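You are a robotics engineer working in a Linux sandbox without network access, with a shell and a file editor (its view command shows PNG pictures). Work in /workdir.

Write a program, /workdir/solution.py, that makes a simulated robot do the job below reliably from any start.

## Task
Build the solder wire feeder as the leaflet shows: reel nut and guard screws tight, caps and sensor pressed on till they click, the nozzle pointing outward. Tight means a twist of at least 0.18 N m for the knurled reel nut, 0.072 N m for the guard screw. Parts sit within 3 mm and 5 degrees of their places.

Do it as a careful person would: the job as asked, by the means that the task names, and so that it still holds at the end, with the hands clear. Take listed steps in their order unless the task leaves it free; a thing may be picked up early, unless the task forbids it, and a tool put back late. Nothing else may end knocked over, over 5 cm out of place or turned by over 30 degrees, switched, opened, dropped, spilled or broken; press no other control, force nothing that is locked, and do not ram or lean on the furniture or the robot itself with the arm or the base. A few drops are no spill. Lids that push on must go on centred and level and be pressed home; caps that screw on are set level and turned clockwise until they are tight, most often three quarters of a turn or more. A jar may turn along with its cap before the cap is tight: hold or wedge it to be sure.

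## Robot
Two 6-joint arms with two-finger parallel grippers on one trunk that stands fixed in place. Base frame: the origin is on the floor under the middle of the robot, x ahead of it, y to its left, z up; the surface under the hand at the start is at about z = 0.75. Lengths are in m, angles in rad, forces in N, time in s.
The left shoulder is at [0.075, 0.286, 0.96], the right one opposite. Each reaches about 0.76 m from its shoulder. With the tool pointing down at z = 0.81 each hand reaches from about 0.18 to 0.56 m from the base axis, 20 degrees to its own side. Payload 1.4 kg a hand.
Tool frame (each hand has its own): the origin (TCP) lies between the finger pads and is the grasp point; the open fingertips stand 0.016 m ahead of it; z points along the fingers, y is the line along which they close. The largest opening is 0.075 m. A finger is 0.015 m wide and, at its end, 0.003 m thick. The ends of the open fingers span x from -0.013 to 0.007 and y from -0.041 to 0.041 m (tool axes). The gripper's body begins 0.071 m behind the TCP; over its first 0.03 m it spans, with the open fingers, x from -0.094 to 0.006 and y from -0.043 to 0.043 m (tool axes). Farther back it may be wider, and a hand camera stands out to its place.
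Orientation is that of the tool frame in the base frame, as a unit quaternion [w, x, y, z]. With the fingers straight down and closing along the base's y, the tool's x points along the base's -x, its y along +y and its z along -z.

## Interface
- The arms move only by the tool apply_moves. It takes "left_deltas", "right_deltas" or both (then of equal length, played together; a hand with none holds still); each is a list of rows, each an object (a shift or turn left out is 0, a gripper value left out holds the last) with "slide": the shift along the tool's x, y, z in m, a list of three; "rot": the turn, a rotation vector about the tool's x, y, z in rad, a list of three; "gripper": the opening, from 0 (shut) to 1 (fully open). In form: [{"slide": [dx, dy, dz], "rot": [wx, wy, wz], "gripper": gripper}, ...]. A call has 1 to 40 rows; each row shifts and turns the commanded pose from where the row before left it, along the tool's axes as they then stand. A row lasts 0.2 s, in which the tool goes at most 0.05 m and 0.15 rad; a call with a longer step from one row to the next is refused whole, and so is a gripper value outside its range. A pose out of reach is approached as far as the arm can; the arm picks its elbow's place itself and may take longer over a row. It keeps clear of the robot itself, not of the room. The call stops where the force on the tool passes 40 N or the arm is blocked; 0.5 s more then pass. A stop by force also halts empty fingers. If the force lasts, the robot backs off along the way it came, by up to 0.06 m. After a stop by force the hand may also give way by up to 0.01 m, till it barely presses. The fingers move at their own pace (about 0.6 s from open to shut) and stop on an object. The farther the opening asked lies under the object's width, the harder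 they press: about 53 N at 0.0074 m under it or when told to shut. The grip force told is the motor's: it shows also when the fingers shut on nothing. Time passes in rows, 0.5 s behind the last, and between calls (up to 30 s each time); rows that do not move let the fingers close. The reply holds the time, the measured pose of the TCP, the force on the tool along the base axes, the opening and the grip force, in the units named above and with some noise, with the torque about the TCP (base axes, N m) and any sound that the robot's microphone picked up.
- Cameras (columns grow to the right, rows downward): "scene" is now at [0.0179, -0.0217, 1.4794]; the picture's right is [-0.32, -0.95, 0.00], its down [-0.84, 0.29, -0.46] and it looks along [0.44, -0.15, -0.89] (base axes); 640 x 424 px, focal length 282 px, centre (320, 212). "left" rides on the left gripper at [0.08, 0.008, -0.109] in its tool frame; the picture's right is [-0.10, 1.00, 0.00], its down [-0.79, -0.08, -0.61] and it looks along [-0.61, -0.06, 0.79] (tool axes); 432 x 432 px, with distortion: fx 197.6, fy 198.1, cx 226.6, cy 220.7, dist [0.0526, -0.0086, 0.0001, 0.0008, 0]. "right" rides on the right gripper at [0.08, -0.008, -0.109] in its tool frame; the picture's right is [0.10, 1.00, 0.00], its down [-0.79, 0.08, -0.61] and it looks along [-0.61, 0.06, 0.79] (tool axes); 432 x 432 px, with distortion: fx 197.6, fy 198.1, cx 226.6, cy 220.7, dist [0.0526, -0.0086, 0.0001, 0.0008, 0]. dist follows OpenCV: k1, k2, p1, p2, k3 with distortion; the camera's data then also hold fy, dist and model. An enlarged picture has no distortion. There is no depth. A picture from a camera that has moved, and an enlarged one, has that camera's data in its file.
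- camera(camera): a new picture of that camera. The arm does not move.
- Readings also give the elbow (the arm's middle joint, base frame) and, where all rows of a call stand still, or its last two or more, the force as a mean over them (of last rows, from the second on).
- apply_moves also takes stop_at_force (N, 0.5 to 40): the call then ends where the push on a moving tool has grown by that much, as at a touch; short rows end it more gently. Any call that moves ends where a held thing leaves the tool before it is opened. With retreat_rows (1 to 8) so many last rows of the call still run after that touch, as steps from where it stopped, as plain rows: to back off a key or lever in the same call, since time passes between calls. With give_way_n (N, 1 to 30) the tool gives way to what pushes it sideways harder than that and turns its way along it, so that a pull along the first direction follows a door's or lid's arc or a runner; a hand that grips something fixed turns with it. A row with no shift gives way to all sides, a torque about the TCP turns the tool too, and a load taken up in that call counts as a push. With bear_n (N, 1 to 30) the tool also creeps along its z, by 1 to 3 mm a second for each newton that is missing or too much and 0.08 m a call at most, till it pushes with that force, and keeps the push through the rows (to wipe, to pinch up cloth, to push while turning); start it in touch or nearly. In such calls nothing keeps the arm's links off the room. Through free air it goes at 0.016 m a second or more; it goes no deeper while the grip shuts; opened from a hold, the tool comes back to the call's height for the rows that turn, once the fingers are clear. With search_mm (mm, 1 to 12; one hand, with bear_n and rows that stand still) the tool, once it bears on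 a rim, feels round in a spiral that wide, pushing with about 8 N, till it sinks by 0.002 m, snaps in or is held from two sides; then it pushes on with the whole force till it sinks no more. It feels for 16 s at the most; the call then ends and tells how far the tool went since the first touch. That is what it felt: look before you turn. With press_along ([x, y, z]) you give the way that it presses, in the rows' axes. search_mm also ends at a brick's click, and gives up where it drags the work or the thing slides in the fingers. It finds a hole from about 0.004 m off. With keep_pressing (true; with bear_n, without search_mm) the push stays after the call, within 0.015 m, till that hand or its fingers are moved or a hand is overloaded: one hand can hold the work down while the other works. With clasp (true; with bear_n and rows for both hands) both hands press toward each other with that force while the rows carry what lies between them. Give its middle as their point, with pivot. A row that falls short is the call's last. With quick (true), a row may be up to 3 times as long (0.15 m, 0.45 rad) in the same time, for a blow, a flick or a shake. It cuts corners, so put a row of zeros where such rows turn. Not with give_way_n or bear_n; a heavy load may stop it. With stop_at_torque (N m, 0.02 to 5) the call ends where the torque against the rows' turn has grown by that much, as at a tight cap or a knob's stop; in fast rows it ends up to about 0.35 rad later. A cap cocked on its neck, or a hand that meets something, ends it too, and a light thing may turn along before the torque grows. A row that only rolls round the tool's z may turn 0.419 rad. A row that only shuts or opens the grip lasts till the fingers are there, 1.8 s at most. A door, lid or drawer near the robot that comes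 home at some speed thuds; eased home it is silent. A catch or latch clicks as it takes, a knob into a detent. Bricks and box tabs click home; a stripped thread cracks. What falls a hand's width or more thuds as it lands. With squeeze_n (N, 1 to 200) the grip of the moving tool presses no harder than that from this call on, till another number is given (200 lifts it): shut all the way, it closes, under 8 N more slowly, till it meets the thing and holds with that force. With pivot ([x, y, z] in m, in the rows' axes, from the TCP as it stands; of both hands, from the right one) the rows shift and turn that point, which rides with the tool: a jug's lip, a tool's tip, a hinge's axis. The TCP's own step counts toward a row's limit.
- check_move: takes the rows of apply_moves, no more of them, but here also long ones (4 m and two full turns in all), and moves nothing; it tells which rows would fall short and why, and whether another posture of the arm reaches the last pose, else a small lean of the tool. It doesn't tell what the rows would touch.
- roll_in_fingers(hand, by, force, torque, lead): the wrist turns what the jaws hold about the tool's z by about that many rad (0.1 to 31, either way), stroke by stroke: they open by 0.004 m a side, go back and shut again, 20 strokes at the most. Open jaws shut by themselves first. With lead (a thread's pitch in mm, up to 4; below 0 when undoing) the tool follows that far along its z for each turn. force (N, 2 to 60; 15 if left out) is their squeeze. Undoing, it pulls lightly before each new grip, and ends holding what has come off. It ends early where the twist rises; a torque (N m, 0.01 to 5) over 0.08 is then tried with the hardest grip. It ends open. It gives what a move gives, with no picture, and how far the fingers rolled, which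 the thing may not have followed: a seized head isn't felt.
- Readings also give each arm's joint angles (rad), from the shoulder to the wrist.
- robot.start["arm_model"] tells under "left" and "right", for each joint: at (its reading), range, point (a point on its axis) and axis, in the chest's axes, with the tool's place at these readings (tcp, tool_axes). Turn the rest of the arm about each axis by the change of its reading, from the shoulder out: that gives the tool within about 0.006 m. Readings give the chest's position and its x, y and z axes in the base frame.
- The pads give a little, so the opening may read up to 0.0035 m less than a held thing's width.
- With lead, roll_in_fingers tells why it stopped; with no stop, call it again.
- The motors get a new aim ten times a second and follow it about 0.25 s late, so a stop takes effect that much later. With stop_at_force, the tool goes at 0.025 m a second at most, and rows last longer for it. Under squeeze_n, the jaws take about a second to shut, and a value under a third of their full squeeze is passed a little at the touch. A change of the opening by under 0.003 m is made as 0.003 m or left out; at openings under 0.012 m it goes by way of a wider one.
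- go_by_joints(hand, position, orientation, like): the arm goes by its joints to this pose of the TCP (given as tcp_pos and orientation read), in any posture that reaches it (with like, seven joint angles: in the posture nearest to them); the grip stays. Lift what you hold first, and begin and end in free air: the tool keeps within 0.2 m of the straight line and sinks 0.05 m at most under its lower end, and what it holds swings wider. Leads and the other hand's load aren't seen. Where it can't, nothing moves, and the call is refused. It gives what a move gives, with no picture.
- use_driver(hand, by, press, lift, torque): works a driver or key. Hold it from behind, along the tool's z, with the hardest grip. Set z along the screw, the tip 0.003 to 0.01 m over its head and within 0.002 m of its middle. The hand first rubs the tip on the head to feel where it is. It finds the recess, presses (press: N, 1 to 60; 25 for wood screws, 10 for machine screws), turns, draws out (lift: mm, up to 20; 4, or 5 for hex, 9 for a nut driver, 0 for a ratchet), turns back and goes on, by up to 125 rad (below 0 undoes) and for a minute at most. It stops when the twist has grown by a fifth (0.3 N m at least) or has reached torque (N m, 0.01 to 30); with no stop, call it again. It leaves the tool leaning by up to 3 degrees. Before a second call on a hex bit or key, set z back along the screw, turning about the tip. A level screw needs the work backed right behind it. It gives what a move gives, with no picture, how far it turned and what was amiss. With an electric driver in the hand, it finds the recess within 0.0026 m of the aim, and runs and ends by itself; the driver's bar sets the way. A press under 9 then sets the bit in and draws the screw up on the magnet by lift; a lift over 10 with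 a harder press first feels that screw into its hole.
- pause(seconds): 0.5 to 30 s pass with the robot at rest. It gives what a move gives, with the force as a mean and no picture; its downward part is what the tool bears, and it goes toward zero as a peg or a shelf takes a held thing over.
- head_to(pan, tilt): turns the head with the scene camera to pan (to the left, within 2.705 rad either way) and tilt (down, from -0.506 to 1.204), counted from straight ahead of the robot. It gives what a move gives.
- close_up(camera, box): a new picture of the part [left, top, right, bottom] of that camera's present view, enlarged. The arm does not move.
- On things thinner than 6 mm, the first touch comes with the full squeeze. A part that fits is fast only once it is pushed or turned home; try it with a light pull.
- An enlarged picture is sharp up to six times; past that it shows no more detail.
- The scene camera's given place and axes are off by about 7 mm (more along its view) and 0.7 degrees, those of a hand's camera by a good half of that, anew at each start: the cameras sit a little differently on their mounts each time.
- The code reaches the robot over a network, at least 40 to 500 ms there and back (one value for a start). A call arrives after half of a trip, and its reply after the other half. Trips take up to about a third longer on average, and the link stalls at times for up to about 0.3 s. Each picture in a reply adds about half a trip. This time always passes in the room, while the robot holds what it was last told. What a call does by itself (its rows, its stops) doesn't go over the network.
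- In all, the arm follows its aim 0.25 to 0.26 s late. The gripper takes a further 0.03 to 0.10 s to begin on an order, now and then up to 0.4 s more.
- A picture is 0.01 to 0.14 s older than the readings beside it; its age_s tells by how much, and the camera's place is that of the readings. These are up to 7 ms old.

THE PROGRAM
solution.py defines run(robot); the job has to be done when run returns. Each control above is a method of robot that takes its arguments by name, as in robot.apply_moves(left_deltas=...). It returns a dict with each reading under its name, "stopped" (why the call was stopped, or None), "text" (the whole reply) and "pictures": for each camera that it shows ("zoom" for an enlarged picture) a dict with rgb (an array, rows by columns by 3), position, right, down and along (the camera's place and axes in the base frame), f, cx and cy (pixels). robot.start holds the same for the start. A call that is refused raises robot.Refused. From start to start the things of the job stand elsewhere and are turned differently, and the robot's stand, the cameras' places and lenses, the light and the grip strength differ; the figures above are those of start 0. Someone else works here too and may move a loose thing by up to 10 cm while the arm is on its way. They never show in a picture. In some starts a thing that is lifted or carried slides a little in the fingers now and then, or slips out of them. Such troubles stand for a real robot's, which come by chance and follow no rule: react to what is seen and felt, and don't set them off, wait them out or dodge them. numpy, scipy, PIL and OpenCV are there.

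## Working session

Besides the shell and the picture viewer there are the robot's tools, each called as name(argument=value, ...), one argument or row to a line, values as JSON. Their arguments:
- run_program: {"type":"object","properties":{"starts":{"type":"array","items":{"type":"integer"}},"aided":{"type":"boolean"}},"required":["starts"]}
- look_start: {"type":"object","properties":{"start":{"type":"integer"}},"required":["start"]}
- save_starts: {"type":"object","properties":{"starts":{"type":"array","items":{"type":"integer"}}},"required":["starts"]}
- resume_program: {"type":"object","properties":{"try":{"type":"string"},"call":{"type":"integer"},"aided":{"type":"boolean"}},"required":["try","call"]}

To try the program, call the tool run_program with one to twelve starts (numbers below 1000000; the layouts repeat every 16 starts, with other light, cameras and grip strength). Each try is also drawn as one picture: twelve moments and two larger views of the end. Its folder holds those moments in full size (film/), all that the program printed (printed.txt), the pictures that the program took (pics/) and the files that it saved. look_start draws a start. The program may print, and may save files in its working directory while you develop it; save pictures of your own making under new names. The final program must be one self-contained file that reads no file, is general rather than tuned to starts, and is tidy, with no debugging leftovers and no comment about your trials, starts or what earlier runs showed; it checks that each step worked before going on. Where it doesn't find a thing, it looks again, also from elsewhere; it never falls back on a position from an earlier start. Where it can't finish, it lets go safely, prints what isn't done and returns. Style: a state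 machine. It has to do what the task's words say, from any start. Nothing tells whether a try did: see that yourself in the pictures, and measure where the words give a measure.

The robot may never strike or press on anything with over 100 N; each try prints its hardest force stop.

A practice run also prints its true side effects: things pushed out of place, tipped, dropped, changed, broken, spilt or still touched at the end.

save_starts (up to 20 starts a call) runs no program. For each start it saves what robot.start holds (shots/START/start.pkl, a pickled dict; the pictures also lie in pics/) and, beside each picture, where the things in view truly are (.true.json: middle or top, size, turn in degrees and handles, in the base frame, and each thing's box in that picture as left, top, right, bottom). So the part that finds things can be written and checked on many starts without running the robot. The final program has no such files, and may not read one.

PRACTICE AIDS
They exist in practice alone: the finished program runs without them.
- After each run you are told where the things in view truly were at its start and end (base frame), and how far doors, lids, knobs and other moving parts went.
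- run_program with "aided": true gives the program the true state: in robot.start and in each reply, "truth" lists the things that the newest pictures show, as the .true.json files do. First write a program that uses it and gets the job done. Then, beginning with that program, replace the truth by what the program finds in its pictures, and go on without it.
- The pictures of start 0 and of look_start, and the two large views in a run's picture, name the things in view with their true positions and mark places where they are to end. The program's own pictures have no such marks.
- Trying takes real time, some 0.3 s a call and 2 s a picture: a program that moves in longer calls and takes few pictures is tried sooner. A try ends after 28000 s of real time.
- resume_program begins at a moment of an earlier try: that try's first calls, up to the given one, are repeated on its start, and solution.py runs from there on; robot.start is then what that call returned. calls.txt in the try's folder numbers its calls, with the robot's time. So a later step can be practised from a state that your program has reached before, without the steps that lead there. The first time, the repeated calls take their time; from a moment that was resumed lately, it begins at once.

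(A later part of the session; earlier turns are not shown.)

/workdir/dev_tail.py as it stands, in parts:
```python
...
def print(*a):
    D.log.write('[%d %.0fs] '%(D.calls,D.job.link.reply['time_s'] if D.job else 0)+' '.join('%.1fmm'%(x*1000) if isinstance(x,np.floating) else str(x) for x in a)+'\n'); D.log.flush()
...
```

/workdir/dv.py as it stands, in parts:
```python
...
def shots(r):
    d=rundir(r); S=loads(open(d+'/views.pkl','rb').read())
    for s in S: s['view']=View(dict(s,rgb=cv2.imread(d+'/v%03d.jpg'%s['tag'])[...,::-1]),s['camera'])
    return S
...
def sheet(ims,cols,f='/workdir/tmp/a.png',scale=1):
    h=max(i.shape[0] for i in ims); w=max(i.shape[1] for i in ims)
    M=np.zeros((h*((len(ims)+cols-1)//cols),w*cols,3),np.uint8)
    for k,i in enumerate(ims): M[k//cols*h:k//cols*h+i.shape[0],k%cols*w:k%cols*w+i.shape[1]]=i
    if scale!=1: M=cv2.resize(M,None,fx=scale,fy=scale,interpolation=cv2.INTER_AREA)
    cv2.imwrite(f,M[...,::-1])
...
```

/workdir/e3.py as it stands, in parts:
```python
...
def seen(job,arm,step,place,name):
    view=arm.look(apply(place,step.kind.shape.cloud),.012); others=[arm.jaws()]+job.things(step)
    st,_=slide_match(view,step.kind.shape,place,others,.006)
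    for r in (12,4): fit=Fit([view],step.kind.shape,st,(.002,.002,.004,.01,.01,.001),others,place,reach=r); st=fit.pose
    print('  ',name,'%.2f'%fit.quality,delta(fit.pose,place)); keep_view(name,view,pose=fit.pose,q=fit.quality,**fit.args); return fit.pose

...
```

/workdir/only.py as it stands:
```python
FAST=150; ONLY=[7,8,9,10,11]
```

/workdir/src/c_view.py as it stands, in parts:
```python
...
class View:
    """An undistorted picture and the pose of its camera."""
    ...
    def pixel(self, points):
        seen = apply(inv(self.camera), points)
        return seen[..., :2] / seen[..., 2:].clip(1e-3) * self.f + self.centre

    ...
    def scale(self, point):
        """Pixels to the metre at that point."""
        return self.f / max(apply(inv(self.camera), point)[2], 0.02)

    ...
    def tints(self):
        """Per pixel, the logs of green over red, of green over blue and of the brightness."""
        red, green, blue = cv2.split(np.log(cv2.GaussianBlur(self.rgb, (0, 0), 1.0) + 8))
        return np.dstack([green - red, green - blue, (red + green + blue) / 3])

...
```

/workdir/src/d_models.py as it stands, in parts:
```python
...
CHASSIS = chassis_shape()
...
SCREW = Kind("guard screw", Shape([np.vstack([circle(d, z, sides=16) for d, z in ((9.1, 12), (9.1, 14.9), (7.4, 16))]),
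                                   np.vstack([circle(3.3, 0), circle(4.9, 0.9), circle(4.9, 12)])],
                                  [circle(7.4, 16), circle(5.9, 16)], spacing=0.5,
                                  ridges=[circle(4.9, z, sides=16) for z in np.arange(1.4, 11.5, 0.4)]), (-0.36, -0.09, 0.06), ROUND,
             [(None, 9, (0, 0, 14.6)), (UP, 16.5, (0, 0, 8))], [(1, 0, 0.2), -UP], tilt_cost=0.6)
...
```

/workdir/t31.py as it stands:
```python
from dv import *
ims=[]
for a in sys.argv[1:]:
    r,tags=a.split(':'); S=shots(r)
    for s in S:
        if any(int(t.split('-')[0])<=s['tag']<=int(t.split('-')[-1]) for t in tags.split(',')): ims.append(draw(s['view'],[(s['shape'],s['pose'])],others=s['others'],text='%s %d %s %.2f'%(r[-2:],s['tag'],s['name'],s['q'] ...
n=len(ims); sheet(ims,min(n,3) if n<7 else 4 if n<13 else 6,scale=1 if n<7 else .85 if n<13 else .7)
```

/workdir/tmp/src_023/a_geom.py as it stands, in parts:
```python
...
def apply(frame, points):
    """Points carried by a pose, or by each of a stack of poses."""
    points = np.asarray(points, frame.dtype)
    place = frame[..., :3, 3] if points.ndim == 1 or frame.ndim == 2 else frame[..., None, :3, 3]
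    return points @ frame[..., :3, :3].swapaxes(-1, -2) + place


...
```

run_program(
  starts=[48,51,52,53],
  aided=true,
)

```text
start 48: the program ran to its end; ended at 643 s after 276 calls; force stops 0; side effects: none; picture: runs/024_start48/film.png
truly, at the start (base frame, m): feeder chassis middle [0.345, -0.157, 0.806], turned 57.0 degrees; brake disc middle [0.265, 0.023, 0.754], turned 34.0 degrees; solder wire reel middle [0.506, -0.242, 0.768], turned 106.0 degrees; reel collar middle [0.51, -0.09, 0.755], turned -80.0 degrees; drive roller middle [0.202, -0.263, 0.756], turned 149.0 degrees; pinch roller middle [0.199, -0.191, 0.756], turned 81.0 degrees; inlet guide middle [0.296, 0.139, 0.764], turned -72.0 degrees; outlet nozzle middle [0.316, 0.088, 0.764], turned 99.0 degrees; roller guard middle [0.359, -0.509, 0.754], turned -161.0 degrees; knurled reel nut middle [0.421, 0.032, 0.757], turned 78.0 degrees; roller cap middle [0.277, -0.313, 0.755], turned 87.0 degrees; roller cap middle [0.362, -0.398, 0.755], turned 100.0 degrees; wire sensor middle [0.507, 0.018, 0.758], turned 120.0 degrees; guard screw middle [0.338, -0.341, 0.753], turned 145.0 degrees; electric cross screwdriver middle [0.514, -0.37, 0.909], turned -90.0 degrees; way bar (green end pushed in: it drives in; red: o middle [0.509, -0.37, 0.858], slid to 0.005 (shut -0.005, open 0.005)
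truly, at the end (base frame, m): feeder chassis middle [0.345, -0.157, 0.806], turned 57.0 degrees; brake disc middle [0.265, 0.023, 0.754], turned 34.0 degrees; solder wire reel middle [0.506, -0.242, 0.768], turned 106.0 degrees; reel collar middle [0.51, -0.09, 0.755], turned -80.0 degrees; drive roller middle [0.202, -0.263, 0.756], turned 149.0 degrees; pinch roller middle [0.199, -0.191, 0.756], turned 81.0 degrees; inlet guide middle [0.296, 0.139, 0.764], turned -72.0 degrees; outlet nozzle middle [0.316, 0.088, 0.764], turned 99.0 degrees; roller guard middle [0.37, -0.118, 0.83], turned -123.0 degrees; knurled reel nut middle [0.421, 0.032, 0.757], turned 78.0 degrees; roller cap middle [0.277, -0.313, 0.755], turned 87.0 degrees; roller cap middle [0.362, -0.398, 0.755], turned 100.0 degrees; wire sensor middle [0.507, 0.018, 0.758], turned 120.0 degrees; guard screw middle [0.4, -0.138, 0.834], turned 79.0 degrees; guard screw middle [0.34, -0.099, 0.834], turned 73.0 degrees; cross screwdriver middle [0.515, -0.453, 0.851], turned -90.0 degrees
truly, parts that move: way bar (green end pushed in: it drives in; red: o slides from -5 (shut) to 5 (open) mm: 5 at the start, 5 to 5 on the way, 5 at the end; electric cross screwdriver shaft turns from 0 (shut) to 360 (open) degrees: -0 at the start, -0 to -0 on the way, -0 at the end
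[] left 0 calls 276 sim 643s real 1081s

start 51: the program ran to its end; ended at 443 s after 271 calls; force stops 0; side effects: none; picture: runs/024_start51/film.png
truly, at the start (base frame, m): feeder chassis middle [0.445, -0.145, 0.806], turned -1.0 degrees; brake disc middle [0.354, 0.034, 0.754], turned 12.0 degrees; solder wire reel middle [0.484, 0.037, 0.768], turned 86.0 degrees; reel collar middle [0.359, -0.037, 0.755], turned -1.0 degrees; drive roller middle [0.296, -0.375, 0.756], turned -90.0 degrees; pinch roller middle [0.494, -0.229, 0.756], turned 65.0 degrees; inlet guide middle [0.456, 0.246, 0.764], turned -26.0 degrees; outlet nozzle middle [0.539, 0.154, 0.764], turned 64.0 degrees; roller guard middle [0.241, -0.409, 0.754], turned -5.0 degrees; knurled reel nut middle [0.269, -0.009, 0.757], turned 165.0 degrees; roller cap middle [0.362, -0.265, 0.755], turned -124.0 degrees; roller cap middle [0.422, -0.433, 0.755], turned -102.0 degrees; wire sensor middle [0.368, 0.105, 0.758], turned 51.0 degrees; guard screw middle [0.224, -0.17, 0.753], turned 109.0 degrees; guard screw middle [0.413, 0.051, 0.753], turned 123.0 degrees; electric cross screwdriver middle [0.514, -0.32, 0.909], turned -90.0 degrees
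truly, at the end (base frame, m): feeder chassis middle [0.215, -0.555, 0.806], turned -97.0 degrees; brake disc middle [0.354, 0.034, 0.754], turned 12.0 degrees; solder wire reel middle [0.484, 0.037, 0.768], turned 86.0 degrees; reel collar middle [0.359, -0.037, 0.755], turned -1.0 degrees; drive roller middle [0.296, -0.375, 0.756], turned -90.0 degrees; pinch roller middle [0.494, -0.229, 0.756], turned 65.0 degrees; inlet guide middle [0.456, 0.246, 0.764], turned -26.0 degrees; outlet nozzle middle [0.539, 0.154, 0.764], turned 64.0 degrees; roller guard middle [0.21, -0.601, 0.83], turned 83.0 degrees; knurled reel nut middle [0.269, -0.009, 0.757], turned 165.0 degrees; roller cap middle [0.362, -0.265, 0.755], turned -124.0 degrees; roller cap middle [0.422, -0.433, 0.755], turned -102.0 degrees; wire sensor middle [0.368, 0.105, 0.758], turned 51.0 degrees; guard screw middle [0.245, -0.605, 0.835], turned 43.0 degrees; guard screw middle [0.174, -0.596, 0.835], turned 42.0 degrees; cross screwdriver middle [0.515, -0.403, 0.851], turned -90.0 degrees
truly, parts that move: way bar (green end pushed in: it drives in; red: o slides from -5 (shut) to 5 (open) mm: 5 at the start, 5 to 5 on the way, 5 at the end; electric cross screwdriver shaft turns from 0 (shut) to 360 (open) degrees: -0 at the start, -0 to -0 on the way, -0 at the end
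["the chassis or the guard screw isn't found"] left 3 calls 271 sim 400s real 817s

start 52: the program ran to its end; ended at 804 s after 349 calls; force stops 0; side effects: none; picture: runs/024_start52/film.png
truly, at the start (base frame, m): feeder chassis middle [0.445, -0.212, 0.806], turned -90.0 degrees; brake disc middle [0.309, -0.224, 0.754], turned 178.0 degrees; solder wire reel middle [0.581, -0.057, 0.768], turned 80.0 degrees; reel collar middle [0.442, 0.004, 0.755], turned 77.0 degrees; drive roller middle [0.484, -0.528, 0.756], turned -147.0 degrees; pinch roller middle [0.363, -0.235, 0.756], turned 39.0 degrees; inlet guide middle [0.266, -0.168, 0.764], turned 122.0 degrees; outlet nozzle middle [0.584, -0.273, 0.764], turned -138.0 degrees; roller guard middle [0.382, -0.392, 0.754], turned 85.0 degrees; knurled reel nut middle [0.491, -0.053, 0.757], turned 109.0 degrees; roller cap middle [0.326, -0.285, 0.755], turned 57.0 degrees; wire sensor middle [0.358, -0.023, 0.758], turned 53.0 degrees; electric cross screwdriver middle [0.564, -0.42, 0.909], turned -90.0 degrees; way bar (green end pushed in: it drives in; red: o middle [0.559, -0.42, 0.858], slid to 0.005 (shut -0.005, open 0.005); electric cross screwdriver shaft middle [0.565, -0.42, 0.805], turned to -0.0 degrees (shut 0.0, open 360.0); cross screwdriver middle [0.565, -0.503, 0.851], turned -90.0 degrees
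truly, at the end (base frame, m): feeder chassis middle [0.444, -0.213, 0.806], turned -91.0 degrees; brake disc middle [0.309, -0.224, 0.754], turned 178.0 degrees; solder wire reel middle [0.581, -0.057, 0.768], turned 80.0 degrees; reel collar middle [0.442, 0.004, 0.755], turned 77.0 degrees; drive roller middle [0.484, -0.528, 0.756], turned -147.0 degrees; pinch roller middle [0.363, -0.235, 0.756], turned 39.0 degrees; inlet guide middle [0.266, -0.168, 0.764], turned 122.0 degrees; outlet nozzle middle [0.584, -0.273, 0.764], turned -138.0 degrees; roller guard middle [0.443, -0.259, 0.83], turned 89.0 degrees; knurled reel nut middle [0.491, -0.053, 0.757], turned 109.0 degrees; roller cap middle [0.326, -0.285, 0.755], turned 57.0 degrees; roller cap middle [0.286, -0.609, 0.755], turned -139.0 degrees; wire sensor middle [0.358, -0.023, 0.758], turned 53.0 degrees; guard screw middle [0.407, -0.259, 0.834], turned 39.0 degrees; guard screw middle [0.482, -0.256, 0.842], turned -146.0 degrees; electric cross screwdriver middle [0.564, -0.42, 0.909], turned -90.0 degrees
truly, parts that move: way bar (green end pushed in: it drives in; red: o slides from -5 (shut) to 5 (open) mm: 5 at the start, 5 to 5 on the way, 5 at the end; electric cross screwdriver shaft turns from 0 (shut) to 360 (open) degrees: -0 at the start, -0 to -0 on the way, -0 at the end
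["the chassis or the guard screw isn't found"] left 0 calls 349 sim 804s real 1328s

start 53: the program ran to its end; ended at 632 s after 344 calls; force stops 0; side effects: none; picture: runs/024_start53/film.png
truly, at the start (base frame, m): feeder chassis middle [0.462, -0.236, 0.806], turned 10.0 degrees; brake disc middle [0.435, -0.024, 0.754], turned 148.0 degrees; solder wire reel middle [0.26, -0.129, 0.768], turned 53.0 degrees; reel collar middle [0.307, -0.284, 0.755], turned -88.0 degrees; drive roller middle [0.295, -0.211, 0.756], turned 140.0 degrees; pinch roller middle [0.341, -0.378, 0.756], turned 52.0 degrees; inlet guide middle [0.486, 0.161, 0.764], turned 148.0 degrees; outlet nozzle middle [0.564, -0.125, 0.764], turned -31.0 degrees; roller guard middle [0.274, -0.545, 0.754], turned -40.0 degrees; knurled reel nut middle [0.413, -0.134, 0.757], turned -163.0 degrees; roller cap middle [0.408, -0.463, 0.755], turned -58.0 degrees; roller cap middle [0.369, -0.424, 0.755], turned -44.0 degrees; wire sensor middle [0.344, -0.135, 0.758], turned 97.0 degrees; electric cross screwdriver middle [0.514, -0.37, 0.909], turned -90.0 degrees; way bar (green end pushed in: it drives in; red: o middle [0.509, -0.37, 0.858], slid to 0.005 (shut -0.005, open 0.005); electric cross screwdriver shaft middle [0.515, -0.37, 0.805], turned to -0.0 degrees (shut 0.0, open 360.0)
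truly, at the end (base frame, m): feeder chassis middle [0.462, -0.236, 0.806], turned 11.0 degrees; brake disc middle [0.435, -0.024, 0.754], turned 148.0 degrees; solder wire reel middle [0.26, -0.129, 0.768], turned 53.0 degrees; reel collar middle [0.307, -0.284, 0.755], turned -88.0 degrees; drive roller middle [0.295, -0.211, 0.756], turned 140.0 degrees; pinch roller middle [0.341, -0.378, 0.756], turned 52.0 degrees; inlet guide middle [0.486, 0.161, 0.764], turned 148.0 degrees; outlet nozzle middle [0.564, -0.125, 0.764], turned -31.0 degrees; roller guard middle [0.507, -0.227, 0.83], turned 11.0 degrees; knurled reel nut middle [0.413, -0.134, 0.757], turned -163.0 degrees; roller cap middle [0.408, -0.463, 0.755], turned -58.0 degrees; roller cap middle [0.369, -0.424, 0.755], turned -44.0 degrees; wire sensor middle [0.344, -0.135, 0.758], turned 97.0 degrees; guard screw middle [0.514, -0.263, 0.834], turned -116.0 degrees; guard screw middle [0.501, -0.192, 0.834], turned -62.0 degrees; cross screwdriver middle [0.515, -0.453, 0.851], turned -90.0 degrees
truly, parts that move: way bar (green end pushed in: it drives in; red: o slides from -5 (shut) to 5 (open) mm: 5 at the start, 5 to 5 on the way, 5 at the end; electric cross screwdriver shaft turns from 0 (shut) to 360 (open) degrees: -0 at the start, -0 to -0 on the way, -0 at the end
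[] left 0 calls 344 sim 632s real 1184s
```

```bash
cd /workdir && for r in 48 51 52 53; do echo; echo == $r; python lg.py 024_start$r; done
```

```text
== 48
 SURVEY@6 ['guard screw'] S ['guard screw'] S ['guard screw'] S ['guard screw'] S lying0.29@40 lying0.18@40 ['guard screw'] S lying0.40@42 lying0.15@42 ['guard screw'] S lying0.26@44 lying0.19@44 lying0.36@44 lying0.18@44 lying0.26@44 lying0.49@44 lying0.00@44 lying0.11@44 ['guard screw'] S lying0.00@46 lying0.00@46 lying0.00@46 ['guard screw'] S lying0.15@48 lying0.17@48 lying0.00@48 lying0.33@48 lying0.31@48 lying0.44@48 lying0.59@48 S
48 133s guard 0.3 r0>0
50 142s guard 0.2 r0>0 e[-1.5 0.4 -0.3] I seat0.90/-0.1
72 183s guard screw 2.3 r35>-44
74 203s guard screw 1.5 r-20>59 seat0.75/0.2 e[0.9 -0.8 0.2] I seat0.91/0.1 seat0.83/-0.1 e[0.8 -1.2 0] I seat0.89/0.3 seat0.82/0 e[1.1 -1.6 -0.3] I seat0.91/0.2 seat0.74/0 e[0.3 -1.6 0.3] I seat0.90/0.2 seat0.82/-0.2 e[1.1 -2.1 0.3] I seat0.86/0.6 seat0.83/0 e[1.5 -1.8 -0.2] I seat0.89/0.1 seat0.83/0 e[1.5 -2.1 0.3] I seat0.89/0.1 SET_ASIDE@159
166 381s guard screw 1.2 r-20>59 lying0.54@168 seat0.76/0.1 e[0.6 1.1 -0.4] I seat0.87/0.2 seat0.96/-3.8 seat0.77/-0.5 TRUE [-0.1 0.2 5] tilt 0 yaw 6
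192 440s guard screw 5.4 r7>0 SNATCH 0 lying0.25@194 lying0.30@194 SURVEY@194 S
205 464s guard screw 2.9 r35>-44
207 483s guard screw 4.1 r10>10 stage [286.1 -393.2]
224 516s guard screw 1.3 r-30>49 seat0.77/0 e[-0.7 -0.2 0] I seat0.83/0.1 seat0.98/-4 seat0.82/-0.3 TRUE [-0.1 -0.2 5] tilt 0 yaw -1
255 567s FASTEN right 200 0 (1 strokes 200)
265 605s FASTEN right 200 0 (1 strokes 200) The feeder is built.

== 51
 SURVEY@6 S
30 53s guard 2.5 r-20>-20
33 71s guard 3.5 r-20>-20 stage [310 -500]
51 106s guard 0.2 r0>0 e[0.4 1.3 0.8] I seat0.96/-0.8
75 148s guard screw 2.0 l-10>69 lying0.11@78 seat0.96/0.3 e[-0.6 1.3 0] I seat0.89/0 seat0.96/-3.7 seat0.98/0 TRUE [-0.4 -0.2 5] tilt 0 yaw 5
107 213s guard screw 5.3 r-30>0 SNATCH 0 SET_ASIDE@122
129 265s guard screw 5.4 r-21>0 SNATCH 1 lying0.25@131 lying0.37@136 MISS@136
139 292s guard screw 2.8 r0>79 seat0.91/-0.1 e[-0.5 0.7 -0.5] I seat0.79/0.2 seat0.36/7.9 seat0.96/-3.5 seat0.85/-1.7 TRUE [-0.6 -0.2 5] tilt 0 yaw 0 RETAKE@172 REPLAN@181 held0.26@186 NOCHASSIS@187 NOCHASSIS@188 SURVEY@188 SURVEY@199 {heard: thud, thud | stopped in row 1 (right hand): the held thing left@200} SURVEY@210 SURVEY@221 SURVEY@231 SURVEY@241 SURVEY@251 SURVEY@261 SURVEY@271 TROUBLE the chassis or the guard screw isn't found GIVE_UP@271 SET_ASIDE@271 LOST@271 SURVEY@271

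== 52
 SURVEY@6 S
29 61s guard 0.2 r10>10 e[0.3 -1.2 0.8] I seat0.89/-0.8
50 118s guard screw 4.1 r28>-51 lying0.00@52 lying0.00@52 SURVEY@52 S
63 131s guard screw 4.8 r20>20 stage [343.9 -166.8]
83 191s guard screw 1.3 r-20>59 lying0.29@85 lying0.54@85
85 196s guard screw 5.1 r5>0 SNATCH 0 lying0.29@87 lying0.52@87
87 220s guard screw 1.4 r-20>59 lying0.26@89 lying0.56@89
89 226s guard screw 5.1 r5>0 SNATCH 0 lying0.27@91 lying0.52@91
91 250s guard screw 1.4 r-20>59 lying0.28@93 lying0.50@93 SURVEY@93 S
104 267s guard screw 2.2 r0>79 lying0.56@106 lying0.41@106 seat0.84/0.5 e[0.5 0.3 -0.7] I seat0.85/0.4 seat0.86/0.1 seat0.93/-3.7 seat0.79/0.4 TRUE [0 0 5] tilt 0 yaw -6
138 354s guard screw 5.6 r30>0 SNATCH 6 SET_ASIDE@151
158 409s guard screw 2.3 r35>-44 seat0.94/-0.8 e[-1 0.6 0.4] I seat0.97/1.7 seat0.97/-0.7 seat0.84/-5.7 seat0.95/-1.4 TRUE [0 0 5] tilt 0 yaw 4 RETAKE@188 seat0.97/-1.1 e[-0.8 0.4 1.3] I seat0.98/-1.3 seat0.94/-1.4 seat0.95/-1.4 seat0.97/-1.3 e[-0.8 -0.4 2] I seat0.96/-0.6 seat0.61/11.4 TRUE [-3.7 2.7 12] tilt 0 yaw 6 RETAKE@228 REPLAN@233 LOST@233 SURVEY@233 S
244 539s guard screw 4.4 r10>10 stage [311.4 -352.3] lying0.00@246 lying0.00@246 SURVEY@246 S
257 568s guard screw 4.6 r10>10 stage [304 -355] lying0.00@259 lying0.00@259 SURVEY@259 S
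270 596s guard screw 4.7 r-10>-10 stage [264 -15] lying0.01@272 lying0.01@272 SURVEY@272 S
283 626s guard screw 5.9 r10>10 stage [311.4 -352.3] lying0.00@285 lying0.00@285 SURVEY@285 S
296 654s guard screw 6.1 r10>10 stage [304 -95] lying0.00@298 lying0.00@298 SURVEY@298 S
309 681s guard screw 6.2 r35>35 stage [262.6 -12.7] lying0.00@311 lying0.00@311 SURVEY@311 S
322 709s guard screw 6.2 r-10>-10 stage [264 -15] lying0.00@324 lying0.00@324 SURVEY@324 S
335 740s guard screw 7.4 r10>10 stage [311.4 -352.3] lying0.00@337 lying0.00@337 SURVEY@337 TROUBLE the chassis or the guard screw isn't found GIVE_UP@337
337 758s FASTEN right 200 0 (1 strokes 199) The feeder is built.

== 53
 SURVEY@6 S
29 52s guard 0.3 r-10>-10 e[-0.8 2.6 0.1] I seat0.99/0.9
50 109s guard screw 2.2 r35>-44 seat0.95/0.4 e[-0.6 0.8 -0.7] I seat0.95/0.1 seat0.89/-3 seat0.99/-1.2 TRUE [0.5 0.4 5] tilt 0 yaw -2 RETAKE@76 seat0.97/0.1 e[-0.3 -0.4 -1] I seat0.96/0.9 seat0.94/0 seat0.42/8.5 seat0.56/-2.1 NOCHASSIS@106 NOCHASSIS@107 TRUE [-0.1 -0.4 5] tilt 0 yaw -3
107 201s guard screw 3.0 r28>-51 lying0.26@109 lying0.25@109 SURVEY@109 S
120 215s guard screw 1.2 r-20>59 seat0.95/-0.1 e[1.4 -0.5 0] I seat0.84/0 seat0.97/-0.4 e[2.2 -0.5 0.7] I seat0.94/0.2 seat0.96/-0.3 e[2.2 -0.1 0.7] I seat0.91/-0.1 seat0.97/-0.2 e[3 -1 0.2] I seat0.93/0.6 seat0.96/0.4 e[2.5 -1.9 -0.1] I seat0.93/0.6 seat0.93/-0.1 e[3.3 -1 -0.1] I seat0.94/0.4 seat0.97/-0.1 e[3.1 -0.4 0.4] I seat0.93/0.6 SET_ASIDE@205
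212 389s guard screw 1.4 r-10>69 seat0.85/0 e[-2.3 1 -0.9] I seat0.88/0 seat0.92/-0.1 e[-2.4 0.9 -0.9] I seat0.89/0 seat0.93/0 e[-1.5 1.1 -0.6] I seat0.90/0 seat0.91/-0.1 e[-1.9 1.1 0] I seat0.87/0 seat0.91/-0.1 e[-2.5 1.2 -0.2] I seat0.92/0 seat0.90/-0.2 e[-1.6 0.6 -0.1] I seat0.85/0.4 seat0.88/0.4 e[-1.8 1.5 -0.8] I seat0.86/0.3 SET_ASIDE@288
295 518s guard screw 1.4 r-10>69
297 519s guard screw 1.7 r-10>69 seat0.95/0 e[-1.9 0.5 -0.8] I seat0.89/0.2 seat0.89/-3.9 seat0.90/-0.2 TRUE [0.7 -0.2 5] tilt 0 yaw -6
322 556s FASTEN right 160 20 (1 strokes 160)
333 593s FASTEN right 200 0 (1 strokes 199) The feeder is built.
```

View /workdir/runs/024_start51/film.png

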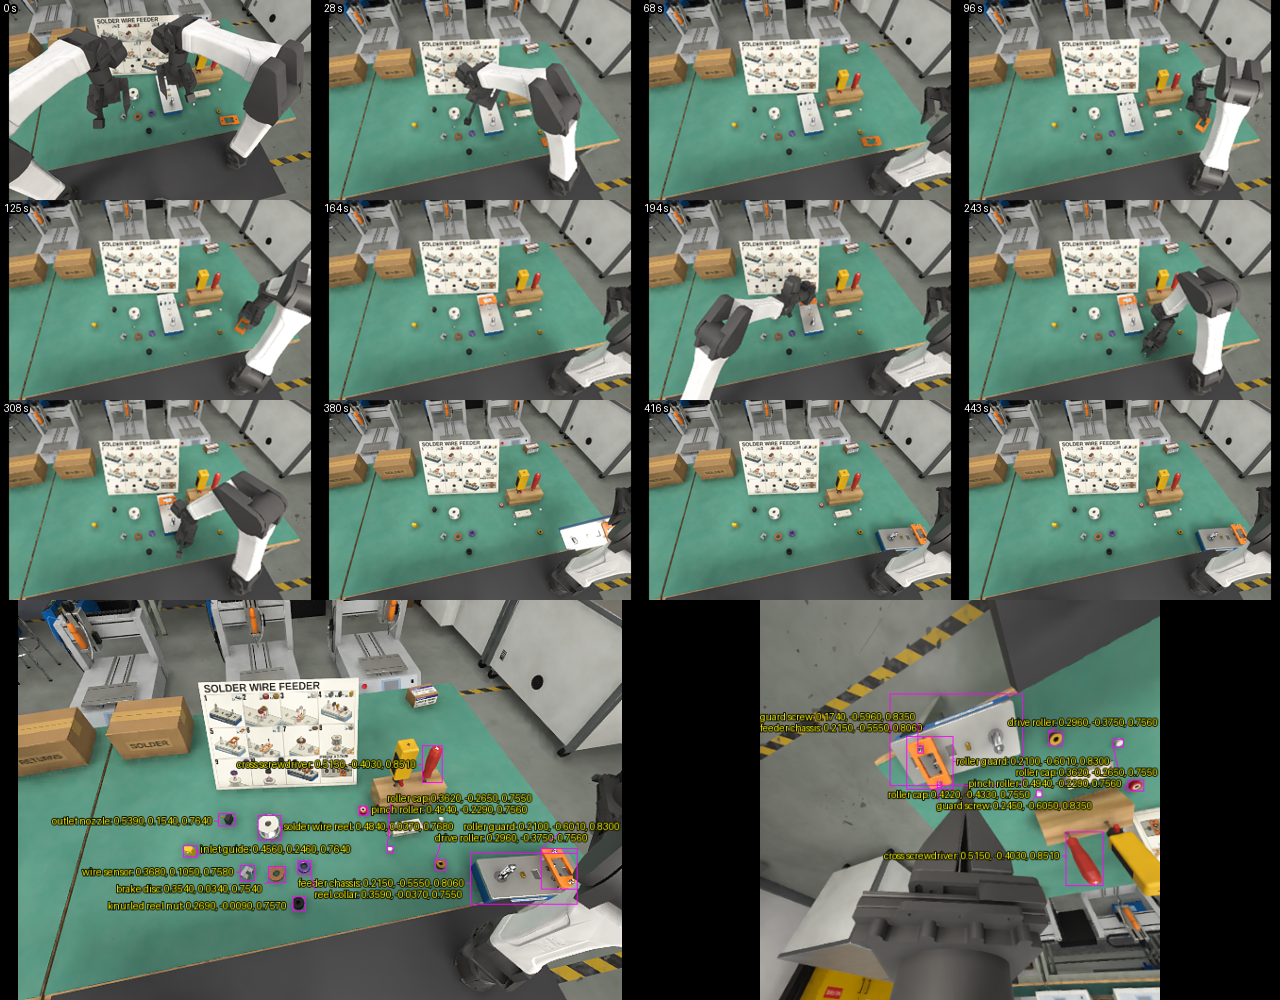

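```bash
cd /workdir && python lg.py 024_start51 150 188 | cut -c1-130; echo; python lg.py 024_start48 74 192 | grep -vE "chassis right|^[0-9]+ (HOVER|INSERT|STEER|WITHDRAW)" | cut -c1-110
```

```text
151 HOVER 
153 held guard screw 0.83 w7.8 [0.1 -0.1 2.8] [-0.3 -0.3 1.5]
154 chassis right 0.72 1567 [0.8 -3.7 -1.5] [-0.7 -0.4 0]
155 seated 0.91 [0.5 0.9 -0.1] [0.7 -0.4 -0.1]
155 mouth [0.5 0.8 0.3]
155 truth-est [-0.5 0.7 -0.5] tilt 1 est 2 yaw 0
155 INSERT 
159 settle 4 True [-1.4 0.2 -0.4] [-0.2 0.2 -0.2]
160 at [0.7 -1.6 1] [0 -0.3 0.2] [-1.5 0.3 2.5]
160 STEER 
161 chassis right 0.82 951 [0 -1 -0.2] [0.1 -0.6 0]
162 seated 0.79 [0.3 0 0.2] [0.1 -0.2 -0.3]
162 mouth [0.5 0 0.2]
162 depth 2.5mm
162 RELEASE 
165 CHECK 
166 chassis right 0.90 2585 [0.5 0.2 0.5] [0.6 -0.3 0.1]
167 seated 0.36 [-0.1 0.2 7.9] [0 0 -0.1]
169 chassis right 0.96 1311 [0.1 0.9 -0.1] [0.8 -0.2 0.1]
170 seated 0.96 [0.4 -0.3 -3.5] [0.3 -0.8 0.1]
171 chassis right 0.92 428 [-1.8 1 1.4] [-0.1 -0.3 -0.1]
172 seated 0.85 [1.2 0.3 -1.7] [0.4 0.2 0.1]
172 mouth [1.2 0.2 -1.5]
172 truth-seat [-0.6 -0.2 5] tilt 0 yaw 0
172 RETAKE 
176 WITHDRAW 
177 HOVER 
181 settle 3 False [-5.2 -1.4 -10.8] [-1.5 5.4 -1.7]
181 REPLAN 
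181 HOVER 
186 held guard screw 0.26 w7.8 [-0.3 0.7 2.2] [-0.1 0.1 0.3]
187 chassis NOT SEEN 0.30 1427
188 chassis NOT SEEN 0.32 1331
188 SURVEY 


74 lying guard screw 0.82 [-7.5 -3.8 1.7] [0 0.2 25.5]
74 cpu 12s
74 PICK guard screw [327.6 -531.1 755.1] cost 1.5 right tilt -20>59 mount
76 lying guard screw 0.82 [-0.8 -0.4 1.9] [0 0 1]
79 touch 1.5mm -1.0mm [-2.7 2.1 5.3]
81 lying guard screw 0.87 [0.3 0.3 -1.8] [0.1 -0.1 -2.7]
85 settle 4 True [0.3 -0.3 0.1] [0.3 -0.7 0.1]
89 held guard screw 0.76 w7.8 [1.4 -0.6 -1.1] [0.1 -0.1 -0.2]
91 seated 0.75 [-0.2 -0.7 0.2] [0.2 0.2 0.1]
91 mouth [0.6 -0.5 0]
91 truth-est [0.9 -0.8 0.2] tilt 2 est 1 yaw -4
95 settle 4 True [-0.2 -0.1 -0.8] [0.1 0.6 0.1]
96 at [0.2 -1.1 2.2] [-0.5 0.2 -0.2] [-2.1 -0.4 3.3]
98 seated 0.91 [-0.1 -0.6 0.1] [0.4 0.2 0.1]
98 mouth [0.6 -0.4 -0.2]
98 depth 1.0mm
101 held guard screw 0.77 w7.8 [0.7 0 -1.2] [-0.1 -0.1 0.2]
103 seated 0.83 [-0.2 -0.8 -0.1] [0.4 0.2 0]
103 mouth [0.6 -0.6 -0.3]
103 truth-est [0.8 -1.2 0] tilt 3 est 0 yaw -4
107 settle 4 True [0.5 0.3 0.3] [-0.2 -0.1 0]
108 at [0.7 0.1 3.1] [-0.6 -0.2 -0.1] [-0.6 -0.1 3.7]
110 seated 0.89 [-0.3 0 0.3] [0.7 0.5 0]
110 mouth [0 -0.2 -0.1]
110 depth 0.2mm
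113 held guard screw 0.74 w7.8 [0.5 -0.1 -0.8] [-0.3 -0.1 0.5]
115 seated 0.82 [-0.3 -0.8 0] [0.4 0.2 0]
115 mouth [0.5 -0.7 -0.2]
115 truth-est [1.1 -1.6 -0.3] tilt 3 est 1 yaw -4
118 at [1.5 -0.9 2.7] [-0.8 -1 -0.3] [-1.9 -0.2 4.9]
120 seated 0.91 [0.1 -0.4 0.2] [0.6 1.1 0.8]
120 mouth [0.8 0.4 -0.2]
120 depth 0.4mm
123 held guard screw 0.73 w7.8 [0.3 -0.1 -0.5] [0.1 -0.2 -0.1]
125 seated 0.74 [-0.2 -0.7 0] [0.3 0.2 0]
125 mouth [0.6 -0.5 -0.2]
125 truth-est [0.3 -1.6 0.3] tilt 3 est 1 yaw -4
127 at [1.5 0.2 3.1] [0.1 -0.7 -0.3] [-1.3 0.5 4.9]
129 seated 0.90 [0 -0.3 0.2] [0.6 1.2 0.4]
129 mouth [0.6 0.1 -0.2]
129 depth 0.3mm
132 held guard screw 0.78 w7.8 [0.2 -0.1 -0.3] [0.2 0.2 -0.3]
134 seated 0.82 [-0.4 -0.7 -0.2] [0.3 0.1 -0.1]
134 mouth [0.4 -0.8 -0.4]
134 truth-est [1.1 -2.1 0.3] tilt 2 est 0 yaw -3
136 at [0.2 -0.2 2.9] [-0.3 -0.1 -0.2] [-3.8 0 4.5]
138 seated 0.86 [-0.4 -0.2 0.6] [0.9 0.4 -0.4]
138 mouth [-0.1 -0.7 0.1]
138 depth 0.5mm
141 held guard screw 0.74 w7.8 [0.1 -0.1 -0.3] [0.3 -0.3 -0.4]
143 seated 0.83 [-0.2 -0.7 0] [0.4 0.3 -0.1]
143 mouth [0.5 -0.6 -0.2]
143 truth-est [1.5 -1.8 -0.2] tilt 2 est 1 yaw -3
145 at [0.7 0.7 3.4] [-0.3 -0.5 -0.2] [-1.3 -1 4.5]
147 seated 0.89 [0 -0.3 0.1] [0.5 0.2 0.2]
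147 mouth [0.4 -0.1 -0.2]
147 depth 0.2mm
150 held guard screw 0.77 w7.8 [0.3 -0.1 -0.5] [0 0.1 0]
152 seated 0.83 [-0.2 -0.9 0] [0.4 0.2 -0.2]
152 mouth [0.7 -0.7 -0.3]
152 truth-est [1.5 -2.1 0.3] tilt 2 est 0 yaw -3
156 at [1.4 -0.1 3.3] [0 -0.4 -0.1] [-0.3 0.1 3.8]
158 seated 0.89 [0.1 -0.4 0.1] [0.4 0.8 0.3]
158 mouth [0.6 0.1 -0.2]
158 depth 0.3mm
159 SET_ASIDE 
159 STAGE 
161 held guard screw 0.64 w7.8 [0.2 -0.9 -0.2] [-0.4 0.2 0.6]
163 put [-0.5 0.2 0.7] [0 0.4 -0.1] [0.3 -0.5 4.3]
166 cpu 16s
166 PICK guard screw [256.1 -76.8 753.5] cost 1.2 right tilt -20>59 mount
168 lying guard screw 0.61 [-2 0.6 3.3] [0 0 -1.1]
168 lying guard screw 0.54 [1.5 3.5 -0.5] [0 0.1 0]
171 touch 2.1mm -1.5mm [3.7 4.4 6.5]
173 lying guard screw 0.90 [0.8 0.2 -1.3] [0 0 -0.8]
179 held guard screw 0.80 w7.8 [-0.5 -0.7 1.3] [1 -0.1 -1.7]
181 seated 0.76 [-0.1 -0.8 0.1] [0.3 0.2 -0.1]
181 mouth [0.7 -0.5 -0.1]
181 truth-est [0.6 1.1 -0.4] tilt 3 est 2 yaw -0
183 at [-0.4 0 0.5] [0.1 0.1 -0.1] [-0.1 -0.9 2]
185 seated 0.87 [0.7 -0.4 0.2] [0.4 0.7 0.9]
185 mouth [1 0.9 0]
185 depth 3.0mm
185 RELEASE 
188 CHECK 
190 seated 0.96 [-0.1 0.3 -3.8] [0 0.9 -0.1]
192 seated 0.77 [-0.2 -0.4 -0.5] [0.3 0.3 -0.1]
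192 mouth [0.3 -0.5 -0.6]
192 truth-seat [-0.1 0.2 5] tilt 0 yaw 6
192 cpu 9s
192 PICK guard screw [369.2 -400.1 765.8] cost 5.4 right tilt 7>0 SNATCH 0
```

```bash
cd /workdir && python lg.py 024_start53 120 322 | grep -E "PICK|lying|touch|held|truth|at \[|depth|settle" | cut -c1-100
```

```text
120 PICK guard screw [452.2 -130.9 755.9] cost 1.2 right tilt -20>59 mount
122 lying guard screw 0.64 [0.2 -1.6 0.3] [0 0 -1.9]
125 touch -0.6mm -1.9mm [-3.4 1.3 6.9]
127 lying guard screw 0.62 [0.5 -1 2.5] [0.1 0 -0.4]
131 settle 4 True [0.8 0.7 -0.4] [0 -0.4 0.4]
135 held guard screw 0.80 w7.7 [0.9 -0.8 -1.4] [0.1 0 -0.1]
137 truth-est [1.4 -0.5 0] tilt 2 est 0 yaw -1
141 settle 4 True [0.4 0.8 0.3] [0.3 0.4 -0.1]
142 at [1.6 0.1 2.5] [0.4 -0.8 -0.1] [-0.4 0.1 3.1]
144 depth 0.2mm
147 held guard screw 0.78 w7.7 [0.5 -0.2 -0.8] [-0.4 -0.2 0.7]
149 truth-est [2.2 -0.5 0.7] tilt 2 est 1 yaw -0
153 at [1.2 -0.2 1.4] [0.1 -0.4 -0.1] [-1 0.8 1.7]
155 depth 0.2mm
158 held guard screw 0.89 w7.7 [0.3 0 -0.6] [0.5 -0.3 -0.8]
160 truth-est [2.2 -0.1 0.7] tilt 2 est 1 yaw -1
163 at [0.8 0.1 1.3] [-0.1 -0.3 0.1] [0.6 0.5 3.1]
165 depth 0.2mm
168 held guard screw 0.85 w7.7 [0.1 0.3 -0.3] [0.3 -0.5 -0.5]
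170 truth-est [3 -1 0.2] tilt 1 est 1 yaw -1
172 at [0.5 0.5 1.3] [-0.1 -0.3 0.3] [0 -0.1 1.3]
174 depth 0.8mm
177 held guard screw 0.84 w7.7 [0.3 0.7 -0.4] [-0.6 0.3 0.9]
179 truth-est [2.5 -1.9 -0.1] tilt 0 est 1 yaw -1
183 at [0.6 -0.1 0.6] [0.1 -0.1 -0.2] [-0.2 0.3 2.3]
185 depth 0.7mm
188 held guard screw 0.80 w7.7 [0.1 -0.8 -0.2] [1 -0.3 -1.6]
190 truth-est [3.3 -1 -0.1] tilt 1 est 2 yaw -1
193 at [0.5 0.6 1.3] [0 -0.3 0] [0.2 -0.3 0.9]
195 depth 0.9mm
198 held guard screw 0.84 w7.7 [0.2 -0.3 -0.3] [-0.5 0.4 0.8]
200 truth-est [3.1 -0.4 0.4] tilt 1 est 1 yaw -1
202 at [1.2 0.9 1.5] [0.4 -0.5 -0.1] [-2.2 -1.7 1.7]
204 depth 0.7mm
207 held guard screw 0.75 w7.7 [0.1 0.4 -0.2] [-0.3 -0.4 0.5]
212 PICK guard screw [302.2 -70.1 754.8] cost 1.4 right tilt -10>69 mount
214 lying guard screw 0.66 [0.6 1 0] [0 0 11.1]
217 touch 1.0mm -0.1mm [3.6 1.7 6]
219 lying guard screw 0.94 [-0.6 0.6 -0.5] [0 0.1 -10.1]
224 held guard screw 0.96 w7.7 [-0.4 0.4 -1.5] [-0.8 0.3 2.2]
226 truth-est [-2.3 1 -0.9] tilt 14 est 3 yaw 2
228 at [2.2 0.9 3.1] [0.6 -1.1 -0.2] [0.2 0.1 2.7]
230 depth -0.1mm
233 held guard screw 0.95 w7.7 [0.2 0 -0.4] [0 0.3 0]
235 truth-est [-2.4 0.9 -0.9] tilt 13 est 1 yaw 1
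237 at [1.1 0.4 2.2] [0.2 -0.5 -0.1] [-1.7 -2 3.6]
239 depth 0.0mm
242 held guard screw 0.94 w7.7 [0.2 0 -0.4] [0.1 0.2 -0.2]
244 truth-est [-1.5 1.1 -0.6] tilt 13 est 0 yaw 1
246 at [0.7 0.5 2.8] [0.1 -0.6 0] [0.3 0.1 2.2]
248 depth -0.3mm
251 held guard screw 0.94 w7.7 [0.1 0 -0.2] [0 0.2 -0.1]
253 truth-est [-1.9 1.1 0] tilt 13 est 0 yaw 1
255 at [0.8 0.2 2.4] [-0.1 -0.5 -0.2] [-1.2 -0.6 3.1]
257 depth -0.2mm
260 held guard screw 0.94 w7.7 [0.1 0 -0.1] [0.1 0.3 -0.2]
262 truth-est [-2.5 1.2 -0.2] tilt 12 est 0 yaw 1
266 at [0.9 0 2.3] [0.3 -0.2 -0.1] [-0.8 0 2.5]
268 depth -0.2mm
271 held guard screw 0.94 w7.7 [0 0 -0.1] [0 0.2 -0.1]
273 truth-est [-1.6 0.6 -0.1] tilt 12 est 0 yaw 1
275 at [1.9 1.7 2.8] [0.4 -0.7 0.1] [-1.2 -0.9 2.4]
277 depth -0.5mm
280 held guard screw 0.94 w7.7 [0 0 0] [0 0.4 -0.1]
282 truth-est [-1.8 1.5 -0.8] tilt 12 est 0 yaw 1
285 at [1.5 0.7 3.1] [0.2 -0.5 0] [-0.6 -0.3 2.3]
287 depth -1.2mm
290 held guard screw 0.90 w7.7 [0.2 0 -0.4] [0 0.3 0]
295 PICK guard screw [302.2 -69.8 754.4] cost 1.4 right tilt -10>69 mount
297 lying guard screw 0.64 [-3.5 -1.1 0.4] [0 0 -13.7]
297 PICK guard screw [298.9 -69 755.7] cost 1.7 right tilt -10>69 mount
299 lying guard screw 0.65 [1.2 -1.2 -0.6] [0 0 -1.3]
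302 touch 0.7mm 0.2mm [-0.9 -0.7 5.6]
304 lying guard screw 0.86 [-0.4 1 -0.6] [0 0.1 13.3]
309 held guard screw 0.92 w7.7 [0.2 0.5 0.2] [-0.9 0.3 2.4]
311 truth-est [-1.9 0.5 -0.8] tilt 3 est 3 yaw -1
313 at [1 0.1 0.7] [0.4 -0.1 -0.2] [-0.8 -0.9 1.8]
315 depth 2.6mm
322 truth-seat [0.7 -0.2 5] tilt 0 yaw -6
```

```bash
cd /workdir
export OMP_NUM_THREADS=1; python t31.py 024_start52:52,85,87,106 024_start53:109,122,127,214 024_start48:194,168 024_start51:131,136
```

```text
(no output)
```

View /workdir/tmp/a.png

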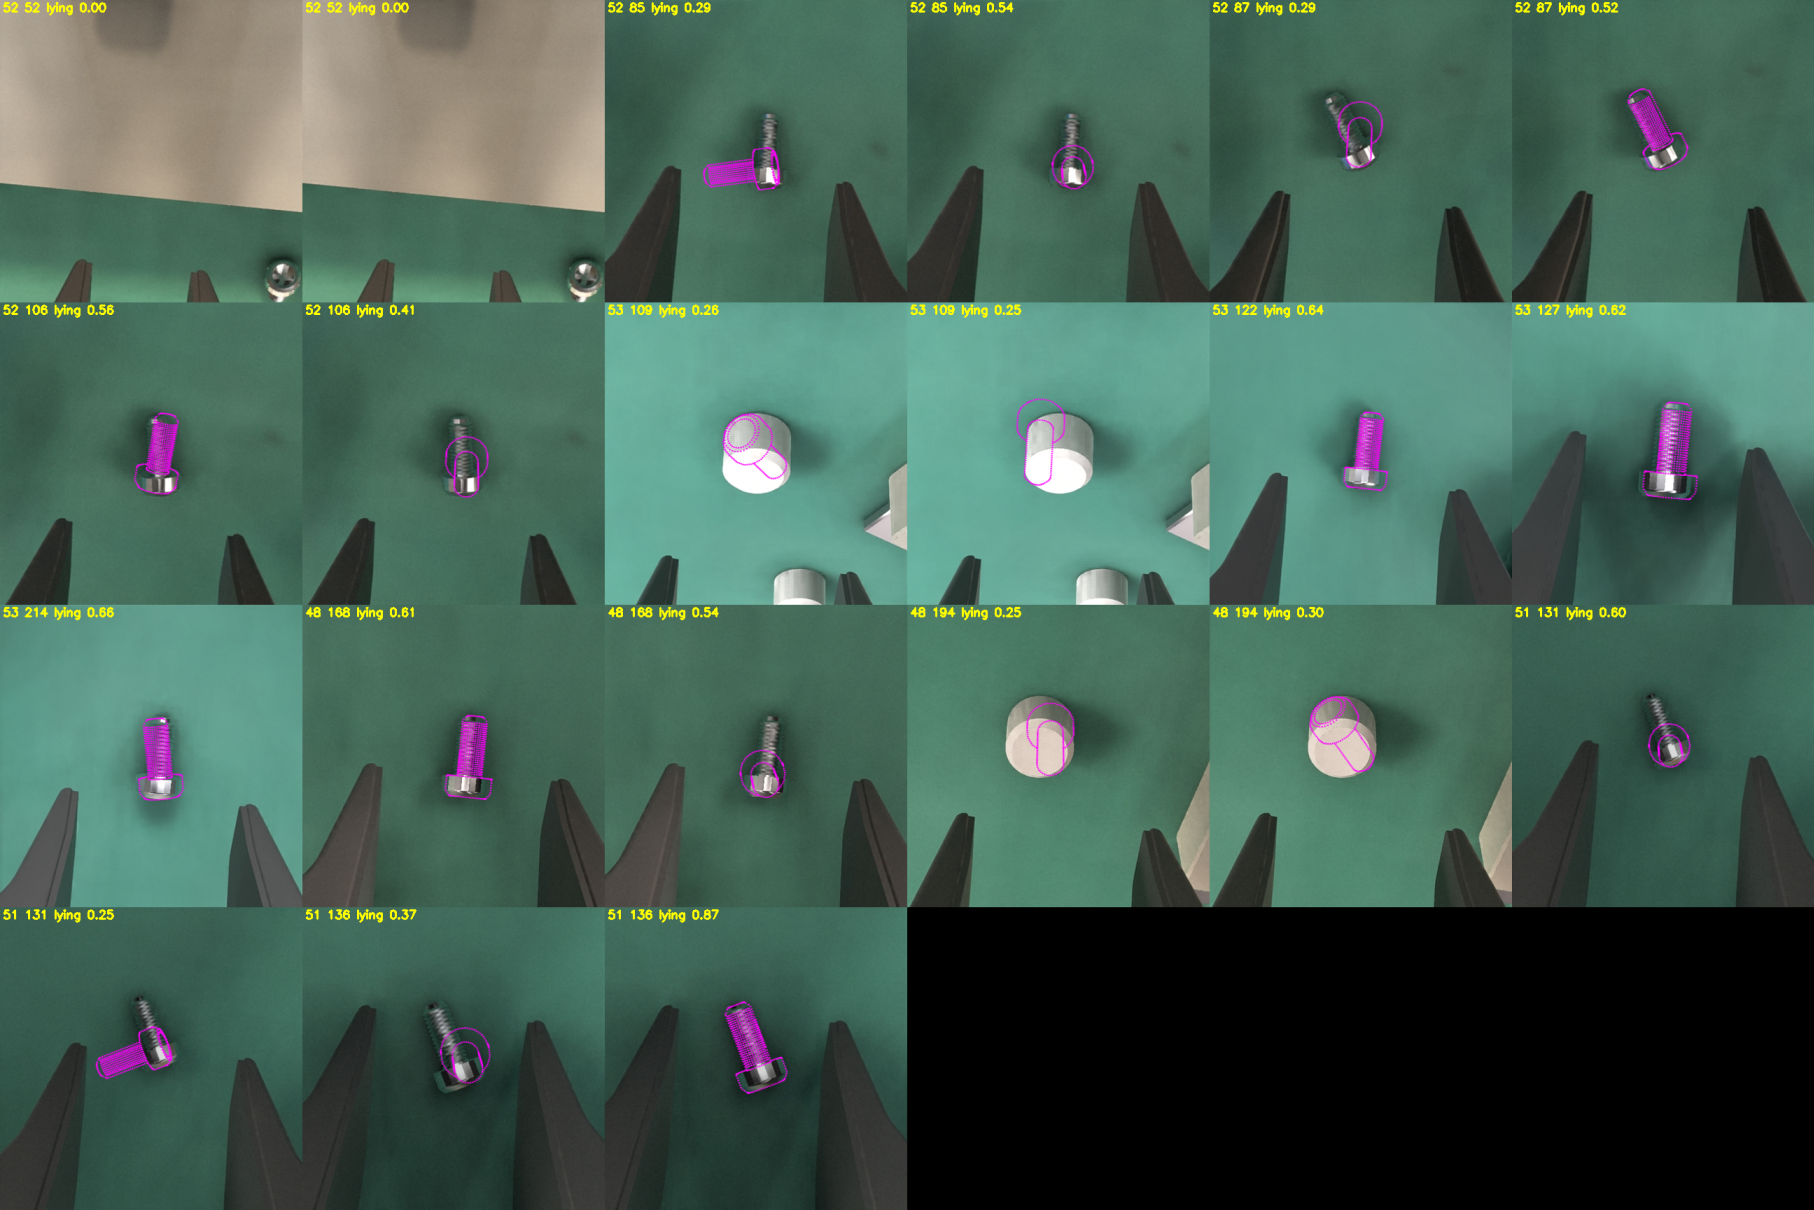

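```bash
cd /workdir && cat > t45.py <<'E'
from dv import *
L=[]
for d in sorted(glob.glob('runs/02[134]_*')):
    r=d.split('/')[1]; seen=set()
    try: S=shots(r)
    except Exception as e: continue
    for s in S:
        if s['shape'] is not SCREW.shape or s['name']!='lying' or s['tag'] in seen: continue
        seen.add(s['tag'])
        best=max([t['q'] for t in S if t['tag']==s['tag'] and t['name']=='lying'])
        if best<.24: continue
        L.append(dict(run=r,tag=s['tag'],rgb=np.uint8(s['view'].rgb),f=s['f'],cx=s['cx'],cy=s['cy'],camera=s['camera'],start=s['start'],pose=s['pose'],q=s['q'],tool=s['tool'],width=s['width']))
pickle.dump(L,open('tmp/screws.pkl','wb')); print(len(L))
ims=[]
for s in L[-32:]:
    v=View(s,s['camera']); p=v.pixel(apply(s['pose'],SCREW.shape.middle)); h=.015*v.scale(s['pose'][:3,3]); 
    g=v.tints[...,0]; b=np.median(g[v.green]); grey=np.clip(1-g/b,0,1)
    lo=np.int32(p-h).clip(0); hi=np.int32(p+h)
    c=lambda a:cv2.resize(np.uint8(a)[lo[1]:hi[1],lo[0]:hi[0]],(170,170))
    ims+= [c(v.rgb),c(np.dstack([grey*255]*3))]
sheet(ims,8)
E
export OMP_NUM_THREADS=1; python t45.py
```

```text
102
```

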